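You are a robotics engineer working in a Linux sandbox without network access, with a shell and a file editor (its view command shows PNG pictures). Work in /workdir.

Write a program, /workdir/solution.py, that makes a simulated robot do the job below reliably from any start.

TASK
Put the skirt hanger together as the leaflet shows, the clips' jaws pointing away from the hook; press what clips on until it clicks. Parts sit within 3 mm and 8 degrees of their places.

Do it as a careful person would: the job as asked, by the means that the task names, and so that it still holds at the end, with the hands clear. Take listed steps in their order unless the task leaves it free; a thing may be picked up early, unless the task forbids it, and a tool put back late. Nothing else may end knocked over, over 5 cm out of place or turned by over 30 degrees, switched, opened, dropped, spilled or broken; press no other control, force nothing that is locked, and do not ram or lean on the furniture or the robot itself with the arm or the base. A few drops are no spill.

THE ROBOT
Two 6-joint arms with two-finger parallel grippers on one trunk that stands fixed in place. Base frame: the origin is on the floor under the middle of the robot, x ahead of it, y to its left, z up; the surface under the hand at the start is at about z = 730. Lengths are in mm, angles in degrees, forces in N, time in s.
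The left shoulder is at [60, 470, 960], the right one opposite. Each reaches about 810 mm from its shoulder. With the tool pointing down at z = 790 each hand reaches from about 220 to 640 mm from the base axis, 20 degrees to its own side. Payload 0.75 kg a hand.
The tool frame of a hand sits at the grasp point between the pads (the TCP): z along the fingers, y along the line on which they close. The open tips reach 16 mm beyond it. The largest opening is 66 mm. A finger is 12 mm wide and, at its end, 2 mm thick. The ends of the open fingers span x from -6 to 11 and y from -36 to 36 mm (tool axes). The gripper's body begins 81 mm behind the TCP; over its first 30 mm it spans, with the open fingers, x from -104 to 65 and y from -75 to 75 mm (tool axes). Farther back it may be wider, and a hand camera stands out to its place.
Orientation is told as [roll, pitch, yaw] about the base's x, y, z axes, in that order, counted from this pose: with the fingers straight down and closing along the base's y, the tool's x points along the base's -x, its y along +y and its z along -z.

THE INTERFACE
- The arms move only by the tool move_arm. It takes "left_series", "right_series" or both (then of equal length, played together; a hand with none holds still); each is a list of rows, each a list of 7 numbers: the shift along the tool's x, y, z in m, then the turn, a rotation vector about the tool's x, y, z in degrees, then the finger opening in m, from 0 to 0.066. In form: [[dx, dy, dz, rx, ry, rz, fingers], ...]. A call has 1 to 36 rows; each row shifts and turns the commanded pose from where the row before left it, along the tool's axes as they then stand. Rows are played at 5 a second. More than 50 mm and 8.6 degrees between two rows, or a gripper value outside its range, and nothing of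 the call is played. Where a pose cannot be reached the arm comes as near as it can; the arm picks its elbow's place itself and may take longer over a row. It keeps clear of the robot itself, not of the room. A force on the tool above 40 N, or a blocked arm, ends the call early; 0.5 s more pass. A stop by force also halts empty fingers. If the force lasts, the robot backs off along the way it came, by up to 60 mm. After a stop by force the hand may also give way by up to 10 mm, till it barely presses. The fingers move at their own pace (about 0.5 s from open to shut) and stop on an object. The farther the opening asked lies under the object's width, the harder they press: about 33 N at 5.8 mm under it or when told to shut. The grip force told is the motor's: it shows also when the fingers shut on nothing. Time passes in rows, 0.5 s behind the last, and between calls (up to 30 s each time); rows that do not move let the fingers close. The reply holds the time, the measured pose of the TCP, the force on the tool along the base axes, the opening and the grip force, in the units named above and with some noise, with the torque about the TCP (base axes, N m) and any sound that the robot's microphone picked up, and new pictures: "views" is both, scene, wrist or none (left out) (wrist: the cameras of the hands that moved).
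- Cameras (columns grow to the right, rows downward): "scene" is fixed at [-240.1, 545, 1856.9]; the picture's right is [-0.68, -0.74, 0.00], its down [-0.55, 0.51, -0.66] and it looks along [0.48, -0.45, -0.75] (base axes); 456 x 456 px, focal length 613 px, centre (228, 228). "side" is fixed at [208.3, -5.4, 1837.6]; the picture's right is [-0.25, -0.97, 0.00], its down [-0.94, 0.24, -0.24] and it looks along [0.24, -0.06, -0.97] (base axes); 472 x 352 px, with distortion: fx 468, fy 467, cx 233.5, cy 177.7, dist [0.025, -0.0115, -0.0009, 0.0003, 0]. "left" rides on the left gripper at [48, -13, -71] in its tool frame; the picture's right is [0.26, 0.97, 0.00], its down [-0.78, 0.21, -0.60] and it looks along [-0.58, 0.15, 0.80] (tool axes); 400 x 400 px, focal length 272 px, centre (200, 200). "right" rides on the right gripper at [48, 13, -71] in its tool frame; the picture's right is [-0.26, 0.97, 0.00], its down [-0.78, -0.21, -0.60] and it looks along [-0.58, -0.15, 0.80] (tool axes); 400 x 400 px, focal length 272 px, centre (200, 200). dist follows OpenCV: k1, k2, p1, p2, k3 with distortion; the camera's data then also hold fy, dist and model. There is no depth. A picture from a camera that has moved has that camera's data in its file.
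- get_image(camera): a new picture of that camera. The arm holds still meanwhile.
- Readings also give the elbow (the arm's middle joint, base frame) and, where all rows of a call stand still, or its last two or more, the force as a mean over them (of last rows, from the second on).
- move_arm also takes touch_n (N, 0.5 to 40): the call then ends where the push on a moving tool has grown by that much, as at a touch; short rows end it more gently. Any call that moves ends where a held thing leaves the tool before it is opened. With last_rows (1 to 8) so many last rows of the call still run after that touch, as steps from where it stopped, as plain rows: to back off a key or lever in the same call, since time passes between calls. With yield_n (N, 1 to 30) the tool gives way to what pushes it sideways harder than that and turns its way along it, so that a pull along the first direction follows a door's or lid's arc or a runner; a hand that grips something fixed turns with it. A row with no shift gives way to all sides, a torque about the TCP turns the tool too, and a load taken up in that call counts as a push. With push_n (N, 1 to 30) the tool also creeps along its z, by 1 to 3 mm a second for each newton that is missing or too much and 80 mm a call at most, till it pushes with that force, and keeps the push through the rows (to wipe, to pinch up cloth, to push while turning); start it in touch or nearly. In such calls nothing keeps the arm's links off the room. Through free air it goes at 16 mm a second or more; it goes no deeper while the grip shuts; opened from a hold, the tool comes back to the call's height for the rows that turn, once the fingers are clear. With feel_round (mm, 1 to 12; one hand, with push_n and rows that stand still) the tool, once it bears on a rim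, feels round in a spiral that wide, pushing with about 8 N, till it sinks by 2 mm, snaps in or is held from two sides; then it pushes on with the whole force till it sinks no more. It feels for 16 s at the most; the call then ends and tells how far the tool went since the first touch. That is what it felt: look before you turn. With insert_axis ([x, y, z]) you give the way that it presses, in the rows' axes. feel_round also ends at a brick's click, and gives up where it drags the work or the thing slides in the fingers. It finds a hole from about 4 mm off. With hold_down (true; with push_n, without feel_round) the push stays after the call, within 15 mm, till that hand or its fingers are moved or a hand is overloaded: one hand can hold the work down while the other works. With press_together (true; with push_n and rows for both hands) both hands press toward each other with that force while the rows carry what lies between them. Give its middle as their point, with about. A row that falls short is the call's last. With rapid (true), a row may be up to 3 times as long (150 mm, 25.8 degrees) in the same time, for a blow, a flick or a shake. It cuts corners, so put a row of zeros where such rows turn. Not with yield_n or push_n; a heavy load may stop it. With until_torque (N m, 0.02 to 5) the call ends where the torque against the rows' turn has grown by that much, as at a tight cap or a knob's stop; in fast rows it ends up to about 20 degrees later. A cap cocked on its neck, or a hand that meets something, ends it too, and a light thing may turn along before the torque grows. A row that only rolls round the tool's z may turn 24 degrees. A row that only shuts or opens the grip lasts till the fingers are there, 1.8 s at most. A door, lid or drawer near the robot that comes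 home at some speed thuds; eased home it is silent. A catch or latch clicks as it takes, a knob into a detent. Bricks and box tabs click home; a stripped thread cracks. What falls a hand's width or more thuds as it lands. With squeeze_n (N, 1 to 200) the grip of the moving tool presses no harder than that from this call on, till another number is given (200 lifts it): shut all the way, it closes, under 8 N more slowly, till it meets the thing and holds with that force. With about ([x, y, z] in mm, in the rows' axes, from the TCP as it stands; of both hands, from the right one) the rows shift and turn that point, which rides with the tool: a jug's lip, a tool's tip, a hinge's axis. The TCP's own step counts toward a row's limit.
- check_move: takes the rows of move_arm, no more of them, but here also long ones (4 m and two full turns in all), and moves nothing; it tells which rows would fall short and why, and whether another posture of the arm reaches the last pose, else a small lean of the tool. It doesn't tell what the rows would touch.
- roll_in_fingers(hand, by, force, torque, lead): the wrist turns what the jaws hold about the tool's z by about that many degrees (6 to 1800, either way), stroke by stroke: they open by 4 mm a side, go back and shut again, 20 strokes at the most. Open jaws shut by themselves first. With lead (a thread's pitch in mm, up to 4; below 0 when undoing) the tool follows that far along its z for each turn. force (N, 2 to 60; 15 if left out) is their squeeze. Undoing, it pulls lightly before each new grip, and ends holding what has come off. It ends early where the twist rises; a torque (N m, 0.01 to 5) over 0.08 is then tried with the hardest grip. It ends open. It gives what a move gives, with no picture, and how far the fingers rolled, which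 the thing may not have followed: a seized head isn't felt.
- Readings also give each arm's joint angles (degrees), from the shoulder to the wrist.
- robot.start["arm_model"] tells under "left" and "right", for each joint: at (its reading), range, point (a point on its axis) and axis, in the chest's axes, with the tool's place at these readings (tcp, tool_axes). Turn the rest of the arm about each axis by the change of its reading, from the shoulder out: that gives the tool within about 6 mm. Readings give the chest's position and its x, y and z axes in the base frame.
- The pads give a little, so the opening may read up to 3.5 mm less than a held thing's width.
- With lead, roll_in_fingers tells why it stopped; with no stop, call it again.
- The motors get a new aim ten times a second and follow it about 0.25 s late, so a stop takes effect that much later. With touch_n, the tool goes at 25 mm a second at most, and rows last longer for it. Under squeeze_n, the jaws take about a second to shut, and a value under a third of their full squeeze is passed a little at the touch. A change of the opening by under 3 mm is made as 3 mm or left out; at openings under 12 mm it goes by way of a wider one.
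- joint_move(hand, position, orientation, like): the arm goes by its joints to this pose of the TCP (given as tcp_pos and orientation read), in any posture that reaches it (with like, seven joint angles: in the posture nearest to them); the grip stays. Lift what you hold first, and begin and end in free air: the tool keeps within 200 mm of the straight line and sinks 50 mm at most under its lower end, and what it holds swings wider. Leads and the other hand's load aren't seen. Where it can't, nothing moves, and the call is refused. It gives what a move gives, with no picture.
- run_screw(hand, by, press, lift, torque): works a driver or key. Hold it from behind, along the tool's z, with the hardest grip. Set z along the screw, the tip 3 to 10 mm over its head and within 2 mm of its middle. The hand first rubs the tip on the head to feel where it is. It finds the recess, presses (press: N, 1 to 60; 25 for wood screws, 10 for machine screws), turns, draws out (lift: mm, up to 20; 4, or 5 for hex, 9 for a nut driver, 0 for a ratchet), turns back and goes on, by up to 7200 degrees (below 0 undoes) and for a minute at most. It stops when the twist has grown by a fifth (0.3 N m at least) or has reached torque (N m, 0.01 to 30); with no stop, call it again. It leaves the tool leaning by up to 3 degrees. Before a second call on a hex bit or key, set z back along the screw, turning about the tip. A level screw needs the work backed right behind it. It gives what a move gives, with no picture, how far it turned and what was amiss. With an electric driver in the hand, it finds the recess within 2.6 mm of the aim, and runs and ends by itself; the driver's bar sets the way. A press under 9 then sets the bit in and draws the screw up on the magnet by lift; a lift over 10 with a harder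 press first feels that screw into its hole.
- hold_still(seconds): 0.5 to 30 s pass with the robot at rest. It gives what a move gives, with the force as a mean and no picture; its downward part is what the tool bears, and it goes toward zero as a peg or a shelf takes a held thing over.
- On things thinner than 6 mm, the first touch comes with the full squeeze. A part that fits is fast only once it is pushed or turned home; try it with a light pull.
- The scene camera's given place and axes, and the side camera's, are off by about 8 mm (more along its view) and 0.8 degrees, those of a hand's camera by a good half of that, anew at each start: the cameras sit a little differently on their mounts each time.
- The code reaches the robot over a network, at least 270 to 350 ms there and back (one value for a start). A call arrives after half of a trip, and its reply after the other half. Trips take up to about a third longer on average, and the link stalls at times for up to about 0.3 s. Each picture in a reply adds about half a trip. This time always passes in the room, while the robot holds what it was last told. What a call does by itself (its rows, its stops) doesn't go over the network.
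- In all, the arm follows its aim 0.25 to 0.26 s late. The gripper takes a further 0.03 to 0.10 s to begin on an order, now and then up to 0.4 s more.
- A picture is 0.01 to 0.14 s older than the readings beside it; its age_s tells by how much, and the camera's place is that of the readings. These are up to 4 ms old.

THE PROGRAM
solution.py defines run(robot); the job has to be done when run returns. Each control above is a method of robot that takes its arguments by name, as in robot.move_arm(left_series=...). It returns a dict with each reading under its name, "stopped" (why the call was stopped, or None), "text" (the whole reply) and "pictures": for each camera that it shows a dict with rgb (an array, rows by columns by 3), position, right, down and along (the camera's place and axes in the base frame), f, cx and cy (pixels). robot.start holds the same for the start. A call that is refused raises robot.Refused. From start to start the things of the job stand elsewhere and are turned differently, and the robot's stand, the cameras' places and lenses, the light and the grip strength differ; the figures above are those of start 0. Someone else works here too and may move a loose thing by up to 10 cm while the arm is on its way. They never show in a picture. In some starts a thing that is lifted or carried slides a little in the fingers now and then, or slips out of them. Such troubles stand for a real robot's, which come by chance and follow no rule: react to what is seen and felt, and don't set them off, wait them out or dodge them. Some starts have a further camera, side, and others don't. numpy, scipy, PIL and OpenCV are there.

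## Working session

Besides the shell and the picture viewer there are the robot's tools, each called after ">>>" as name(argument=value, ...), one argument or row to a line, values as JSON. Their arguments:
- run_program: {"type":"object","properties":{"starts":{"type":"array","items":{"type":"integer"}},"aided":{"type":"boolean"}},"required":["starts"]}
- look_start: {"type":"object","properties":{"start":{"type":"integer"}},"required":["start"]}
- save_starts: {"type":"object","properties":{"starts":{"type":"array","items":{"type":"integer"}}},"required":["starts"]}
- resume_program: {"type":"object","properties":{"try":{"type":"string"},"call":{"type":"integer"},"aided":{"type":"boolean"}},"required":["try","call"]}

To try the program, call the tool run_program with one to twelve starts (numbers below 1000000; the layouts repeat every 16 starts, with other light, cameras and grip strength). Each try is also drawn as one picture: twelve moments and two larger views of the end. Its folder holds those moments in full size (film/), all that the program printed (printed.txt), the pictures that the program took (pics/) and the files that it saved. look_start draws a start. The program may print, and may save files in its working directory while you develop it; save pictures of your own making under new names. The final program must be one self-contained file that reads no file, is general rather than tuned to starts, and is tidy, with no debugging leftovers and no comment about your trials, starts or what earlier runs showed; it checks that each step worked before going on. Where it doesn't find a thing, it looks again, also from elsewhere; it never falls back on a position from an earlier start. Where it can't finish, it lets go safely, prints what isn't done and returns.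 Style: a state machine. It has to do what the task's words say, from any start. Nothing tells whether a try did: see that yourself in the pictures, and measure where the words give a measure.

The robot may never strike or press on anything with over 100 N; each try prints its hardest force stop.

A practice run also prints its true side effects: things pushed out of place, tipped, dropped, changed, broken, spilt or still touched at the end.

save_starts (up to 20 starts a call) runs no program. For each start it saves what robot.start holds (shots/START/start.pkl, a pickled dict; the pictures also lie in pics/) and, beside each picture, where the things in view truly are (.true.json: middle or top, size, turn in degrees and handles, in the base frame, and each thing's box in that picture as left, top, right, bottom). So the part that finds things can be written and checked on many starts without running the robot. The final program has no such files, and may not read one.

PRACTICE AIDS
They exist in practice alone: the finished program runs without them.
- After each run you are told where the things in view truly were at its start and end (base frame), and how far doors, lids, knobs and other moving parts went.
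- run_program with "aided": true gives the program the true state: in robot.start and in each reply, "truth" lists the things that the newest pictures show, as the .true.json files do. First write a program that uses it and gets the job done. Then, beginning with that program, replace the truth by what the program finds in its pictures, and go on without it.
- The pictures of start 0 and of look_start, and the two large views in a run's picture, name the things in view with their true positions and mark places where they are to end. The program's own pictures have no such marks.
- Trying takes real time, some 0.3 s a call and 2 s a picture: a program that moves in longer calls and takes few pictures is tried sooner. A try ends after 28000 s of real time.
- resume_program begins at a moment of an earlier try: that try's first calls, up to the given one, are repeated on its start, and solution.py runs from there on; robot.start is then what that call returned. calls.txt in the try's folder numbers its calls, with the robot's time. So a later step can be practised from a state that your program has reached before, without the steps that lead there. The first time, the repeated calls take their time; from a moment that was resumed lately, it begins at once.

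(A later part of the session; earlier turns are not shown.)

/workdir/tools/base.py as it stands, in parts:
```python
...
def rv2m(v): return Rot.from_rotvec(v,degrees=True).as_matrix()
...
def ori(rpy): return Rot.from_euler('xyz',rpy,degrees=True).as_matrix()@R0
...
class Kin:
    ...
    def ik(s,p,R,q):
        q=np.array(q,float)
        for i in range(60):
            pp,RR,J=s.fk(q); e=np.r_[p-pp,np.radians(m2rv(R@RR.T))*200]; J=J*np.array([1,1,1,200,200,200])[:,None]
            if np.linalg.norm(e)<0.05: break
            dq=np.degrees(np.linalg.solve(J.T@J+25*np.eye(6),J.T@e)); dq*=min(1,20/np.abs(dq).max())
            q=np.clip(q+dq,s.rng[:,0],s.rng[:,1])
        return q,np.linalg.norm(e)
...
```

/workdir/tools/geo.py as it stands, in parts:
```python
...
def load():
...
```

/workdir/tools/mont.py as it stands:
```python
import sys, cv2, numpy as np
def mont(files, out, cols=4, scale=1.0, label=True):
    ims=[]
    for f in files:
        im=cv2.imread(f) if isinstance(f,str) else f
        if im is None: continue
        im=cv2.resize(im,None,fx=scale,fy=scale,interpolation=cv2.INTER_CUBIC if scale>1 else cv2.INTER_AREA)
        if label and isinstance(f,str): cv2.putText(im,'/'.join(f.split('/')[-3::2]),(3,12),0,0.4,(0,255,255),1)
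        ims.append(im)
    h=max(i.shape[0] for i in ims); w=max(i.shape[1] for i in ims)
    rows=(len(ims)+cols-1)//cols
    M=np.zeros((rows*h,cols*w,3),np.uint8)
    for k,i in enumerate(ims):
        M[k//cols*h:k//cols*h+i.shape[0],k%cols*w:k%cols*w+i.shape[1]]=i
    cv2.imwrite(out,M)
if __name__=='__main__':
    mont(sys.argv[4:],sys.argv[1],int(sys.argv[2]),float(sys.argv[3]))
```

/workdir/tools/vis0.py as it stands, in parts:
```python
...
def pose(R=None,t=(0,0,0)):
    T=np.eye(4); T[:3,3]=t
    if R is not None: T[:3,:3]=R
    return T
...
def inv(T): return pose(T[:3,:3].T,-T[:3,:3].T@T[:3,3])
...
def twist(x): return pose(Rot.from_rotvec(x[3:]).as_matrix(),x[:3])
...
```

```bash
cd /workdir
cat > /tmp/t2.py <<'E'
import sys; sys.path.insert(0,'/workdir/tools')
from geo import *
from scipy.optimize import least_squares
V=load(); G,O,cams=pickle.load(open('/workdir/tools/ba.pkl','rb'))
C=pose(None,[0,0,86.])
def chain(K,q):
    R=np.eye(3);t=np.zeros(3);P=[];A=[]
    for i in range(6):
        p=R@K.pt[i]+t;a=R@K.ax[i];P.append(p);A.append(a)
        Q=rv2m(a*(q[i]-K.at[i])); R=Q@R; t=Q@(t-p)+p
    return np.array(P),np.array(A),R@K.tcp+t,R@K.R
def grav(K,q):
    P,A,p,R=chain(K,q)
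    ms=[(1,.8,P[1]*.3+P[2]*.7),(2,.75,P[2]*.4+P[4]*.6),(4,.75,P[4]+R[:,2]*85-R[:,0]*5)]
    return np.array([sum(m*9.81e-3*A[j]@np.cross(c-P[j],[0,0,-1]) for l,m,c in ms if l>=j) for j in range(6)])
MO={(0,'left'):[2.988,0.605,-0.948,0.038,0.081,-0.39],(0,'right'):[-1.279,-4.149,-1.366,-0.351,-0.458,0.063]}
for arm in('right','left'):
    tag=0
    vs=[(v,c) for v,c in zip(V,cams) if v.arm==arm and v.tag==tag and c[2]<.65]
    K=Kin(vs[0][0].start,arm); D=[]
    k=np.array([1,1,1,.01745,.01745,.01745])
    M=(pose(rv2m([-25.70,-33.39,100.81]),(48,12.7,-71.1)) if arm=='right' else pose(rv2m([-31.18,-24,72.42]),(48,-12.7,-71.1)))@twist(MO[tag,arm]*k)
    for v,c in vs:
        Tt=pose(ori(v.r[arm+'_orientation']),v.r[arm+'_tcp_pos'])
        q=K.ik(Tt[:3,3],Tt[:3,:3],np.array(v.r[arm+'_joint angles'])[[0,1,3,4,5,6]])[0]
        D.append((q,grav(K,q),c[0]@inv(M),np.sqrt(np.diag(c[1]))))
    def res(x):
        out=[]
        for q,g,T,sd in D:
            q2=K.ik(T[:3,3]-x,T[:3,:3],q)[0]; out.append(q2-q)
        return np.array(out)
    x=least_squares(lambda x:((res(x)-np.median(res(x),0))[:,:3]).ravel(),[5,0,0.],loss='soft_l1',f_scale=.1,diff_step=None,x_scale=1,jac=lambda x:np.array([(((res(x+e)-np.median(res(x+e),0))-(res(x)-np.median(res(x),0)))[:,:3]).ravel() for e in np.eye(3)]).T).x
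    print(arm,x); e=res(x)
    for i in np.argsort([d[1][4] for d in D]):
        if D[i][3][3:].max()<.004: print(e[i],D[i][1][1:5],D[i][0].round())
E
python3 /tmp/t2.py
```

```text
right [ 7.97 -4.22 -1.14]
[-0.85  0.05 -0.08  4.    2.16 -1.98] [ 5.34  2.01 -0.16 -0.12] [   5.   21.  125.   46.   36. -113.]
[-0.62 -0.15 -0.16  3.59  2.22 -1.59] [ 6.14  2.44 -0.02 -0.02] [  20.   26.  110.    0.   44. -131.]
[-0.93  0.3  -0.28  3.81  2.26 -1.99] [ 6.85  2.61 -0.03 -0.01] [ -1.  32. 100.   1.  49. -81.]
[-1.13  0.45 -0.64  4.33  2.58 -2.43] [ 7.43  2.93 -0.03  0.01] [ 12.  35.  89.   0.  56. -68.]
[-0.83  0.19 -0.28  3.37  2.45 -1.56] [ 6.57  2.85 -0.04  0.03] [  -7.   26.  101.    2.   49. -119.]
[-0.59 -0.09 -0.13  4.23  1.91 -2.  ] [ 4.56  2.03 -0.02  0.03] [ 26.  13. 133.  -0.  34. -54.]
[-0.84  0.52 -0.88  3.84  2.74 -1.81] [7.29 2.91 0.01 0.03] [17. 34. 92.  0. 55. 17.]
[-0.84 -0.28 -0.12  3.98  1.84 -2.08] [ 7.55  3.25 -0.04  0.04] [ 40.  33.  82.   0.  63. -76.]
[-0.91 -0.21 -0.25  4.59  2.25 -2.87] [4.6  2.07 0.01 0.04] [ 31.  13. 132.   0.  34.  31.]
[-1.05 -0.27 -0.46  4.14  1.94 -2.11] [8.38 3.49 0.05 0.05] [58. 41. 62. -1. 73. 67.]
[-0.62  0.01 -0.27  3.77  2.24 -1.48] [ 3.46  2.8  -0.03  0.07] [  8.  -5. 134.   2.  47. -50.]
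[-0.84 -0.18 -0.06  4.21  1.37 -2.28] [6.38 2.7  0.02 0.08] [ 46.  25. 107.  -1.  43.  22.]
[-1.14 -0.45 -0.18  4.99  1.71 -3.14] [6.22 2.69 0.04 0.09] [ 57.  24. 109.  -3.  40.  65.]
[-0.85  0.01 -0.42  4.26  2.38 -2.15] [ 3.14  2.72 -0.01  0.09] [ 16.  -7. 139.   0.  43. -19.]
[-0.98 -0.12 -0.59  4.2   2.17 -2.22] [ 7.98  3.39 -0.01  0.1 ] [ 52.  37.  75.  -1.  63. -22.]
[-0.64  0.19 -0.48  2.85  2.62 -0.96] [ 5.19  2.94 -0.06  0.12] [  -8.   10.  117.    7.   39. -138.]
[-0.56 -0.01  0.03  3.33  1.91 -1.09] [ 4.7   2.45 -0.02  0.12] [ -4.  10. 129.   2.  33. -42.]
[-0.89 -0.21 -0.25  4.45  1.92 -2.48] [ 6.25  2.83 -0.03  0.14] [ 43.  22. 108.   1.  39. -50.]
[-0.71  0.06 -0.29  4.08  2.31 -2.01] [ 4.18  2.27 -0.05  0.17] [  9.   7. 137.  12.  20. -84.]
[-0.86  0.04  0.21  3.83  1.37 -1.81] [6.33 2.42 0.   0.19] [  3.  28. 113.  -1.  25.   4.]
[-0.91 -0.11 -0.47  4.12  2.17 -2.18] [ 8.43  3.44 -0.06  0.22] [ 45.  43.  72.   4.  45. -92.]
[-0.92 -0.15 -0.66  3.93  2.11 -1.91] [9.29 3.64 0.06 0.23] [ 62.  55.  51.  -3.  51. 106.]
[-1.   -0.05 -0.43  5.02  1.86 -3.21] [ 7.09  2.98 -0.01  0.27] [ 49.  30.  99.   0.  28. -27.]
[-0.7  -0.19 -0.25  5.09  1.73 -3.03] [4.85 2.44 0.01 0.28] [ 46.  12. 131.  -9.  14.   7.]
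left [12.78 -1.45 -0.16]
[ 0.47 -0.03  0.26 -1.37  3.07  0.  ] [ 5.92  2.5  -0.03  0.01] [ 16.  22. 113.   2.  46. -55.]
[ 0.48  0.04  0.24 -1.24  3.12 -0.04] [ 8.12  3.06 -0.03  0.02] [ 29.  44.  77.   1.  60. -41.]
[ 0.62  0.02  0.21 -1.43  3.11  0.23] [6.17 2.62 0.02 0.02] [ 45.  24. 109.   0.  46.  68.]
[ 0.63 -0.1   0.5  -1.26  2.87  0.12] [ 7.11  3.18 -0.03  0.02] [ 43.  28.  88.   1.  63. -56.]
[ 0.51 -0.08  0.51 -1.31  2.75  0.13] [ 7.01  2.77 -0.02  0.02] [ 33.  32.  97.   1.  52. -38.]
[ 0.52  0.06  0.2  -1.23  3.05 -0.07] [ 6.2   2.49 -0.02  0.03] [ 39.  26. 110.   1.  44. -32.]
[ 0.47 -0.13  0.52 -1.32  2.97  0.06] [8.72 3.31 0.01 0.03] [30. 50. 62.  1. 68. 30.]
[ 0.7  -0.26  0.88 -1.5   2.54  0.19] [8.06 3.36 0.04 0.04] [64. 38. 72. -1. 67. 78.]
[ 0.42 -0.09  0.37 -1.34  2.91 -0.04] [6.88 2.73 0.   0.04] [19. 31. 99.  1. 49. 18.]
[ 0.49 -0.08  0.45 -1.22  2.87 -0.11] [ 8.01  3.1  -0.07  0.12] [ 39.  41.  81.   8.  49. -35.]
[ 0.58  0.06  0.26 -1.28  2.9  -0.03] [ 6.91  2.68 -0.04  0.12] [ 47.  32. 102.   7.  38. -28.]
[ 0.63 -0.08  0.46 -1.34  2.88  0.08] [ 8.01  3.31 -0.04  0.12] [ 52.  38.  78.   2.  54. -61.]
[ 0.51 -0.06  0.29 -1.05  3.11 -0.19] [ 6.94  3.2  -0.02  0.13] [ 55.  26.  94.   1.  52. -21.]
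[ 0.55 -0.11  0.24 -1.38  3.17  0.12] [ 5.85  2.97 -0.05  0.14] [ 23.  17. 110.   4.  42. -62.]
[ 0.46 -0.2   0.34 -1.42  3.13  0.12] [ 5.28  2.83 -0.07  0.14] [   7.   12.  119.    9.   34. -110.]
[ 0.54 -0.11  0.23 -1.97  3.18  0.65] [ 4.7   2.35 -0.05  0.15] [  13.   11.  131.   15.   20. -140.]
[ 0.7  -0.    0.26 -1.42  3.02  0.28] [ 2.88  2.62 -0.    0.15] [ 32.  -9. 145.   1.  33.  -4.]
[ 0.52 -0.07  0.33 -1.3   2.98  0.04] [5.31 2.85 0.04 0.16] [ 43.  12. 118.  -4.  37.  46.]
[ 0.57 -0.11  0.63 -1.18  2.84 -0.18] [ 8.97  3.54 -0.06  0.17] [  52.   50.   57.    3.   56. -104.]
[ 0.71 -0.11  0.45 -1.65  2.92  0.36] [ 6.59  3.11 -0.07  0.18] [  43.   23.  101.    8.   36. -130.]
[ 0.64 -0.01  0.42 -1.31  2.8   0.04] [ 7.39  3.04 -0.02  0.19] [ 58.  34.  93.   1.  39. -24.]
[ 0.53 -0.14  0.41 -1.04  3.22 -0.33] [9.26 3.6  0.01 0.21] [66. 55. 51. -1. 58. 10.]
[ 0.53  0.03  0.72 -0.98  2.16 -0.34] [ 8.92  3.47 -0.05  0.22] [ 47.  51.  63.   2.  47. -56.]
[ 0.56  0.08  0.38 -0.98  2.66 -0.3 ] [5.24 2.45 0.02 0.24] [ 59.  16. 126.  -6.  19.  25.]
```

```bash
cd /workdir; cat > /tmp/t.py <<'E'
import sys; sys.path.insert(0,'/workdir/tools')
from vis0 import *
from mont import mont
ims=[];pics=[]
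for s in range(16):
    r=pickle.load(open(f'/workdir/shots/{s}/start.pkl','rb')); H=np.zeros((240,240)); o=[]
    for a in('left','right'):
        c=cv2.GaussianBlur(r['pictures'][a]['rgb'].astype(np.float32),(0,0),1); L=np.log(c+6)
        A=L[...,0]-L[...,1];B=L[...,1]-L[...,2];l=L.mean(2)
        m=(l>np.percentile(l[:200],40))&(np.abs(A-.08)<.2)&(np.abs(B-.13)<.22); m[230:]=0
        w=np.median(L[m],0); o.append(np.exp(w).round()-6); L=L-w
        A=L[...,0]-L[...,1];B=L[...,1]-L[...,2];l=L.mean(2); k=l>-1.2; k[260:]=0
        H+=np.histogram2d(-B[k],A[k],240,[(-1.6,.8),(-1,1.4)])[0]
    print(s,o,end='\n' if s%2 else ' ')
    im=cv2.applyColorMap((np.clip(np.log1p(H)/6,0,1)*255).astype(np.uint8),cv2.COLORMAP_INFERNO)[20:220,50:200].copy()
    for x in(50,75,100): cv2.line(im,(x,0),(x,200),(90,90,90),1)
    for y in(40,90,115,140,165): cv2.line(im,(0,y),(150,y),(90,90,90),1)
    ims.append(im); pics.append(cv2.resize(r['pictures']['right']['rgb'][:300,:,::-1],(200,150),interpolation=cv2.INTER_AREA))
mont(ims,'/tmp/a.png',8,1.33); mont(pics,'/tmp/b.png',8); a=cv2.imread('/tmp/a.png');b=cv2.imread('/tmp/b.png'); w=min(a.shape[1],b.shape[1]); cv2.imwrite('/workdir/v/a.png',np.vstack([a[:,:w],b[:,:w]]))
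E
python3 /tmp/t.py
```

```text
0 [array([142., 133., 114.], dtype=float32), array([148., 139., 122.], dtype=float32)] 1 [array([110., 105.,  94.], dtype=float32), array([126., 121., 109.], dtype=float32)]
2 [array([170., 157., 137.], dtype=float32), array([153., 150., 128.], dtype=float32)] 3 [array([113., 111.,  99.], dtype=float32), array([134., 123., 108.], dtype=float32)]
4 [array([136., 129., 111.], dtype=float32), array([155., 150., 133.], dtype=float32)] 5 [array([196., 188., 181.], dtype=float32), array([150., 142., 125.], dtype=float32)]
6 [array([166., 155., 139.], dtype=float32), array([148., 141., 127.], dtype=float32)] 7 [array([162., 149., 132.], dtype=float32), array([163., 150., 129.], dtype=float32)]
8 [array([107., 102.,  91.], dtype=float32), array([168., 168., 151.], dtype=float32)] 9 [array([137., 132., 120.], dtype=float32), array([166., 157., 136.], dtype=float32)]
10 [array([118., 105.,  90.], dtype=float32), array([150., 141., 125.], dtype=float32)] 11 [array([147., 144., 130.], dtype=float32), array([135., 129., 119.], dtype=float32)]
12 [array([112., 105.,  91.], dtype=float32), array([153., 143., 125.], dtype=float32)] 13 [array([148., 142., 129.], dtype=float32), array([150., 143., 127.], dtype=float32)]
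14 [array([161., 151., 131.], dtype=float32), array([141., 134., 116.], dtype=float32)] 15 [array([172., 167., 153.], dtype=float32), array([145., 143., 131.], dtype=float32)]
```

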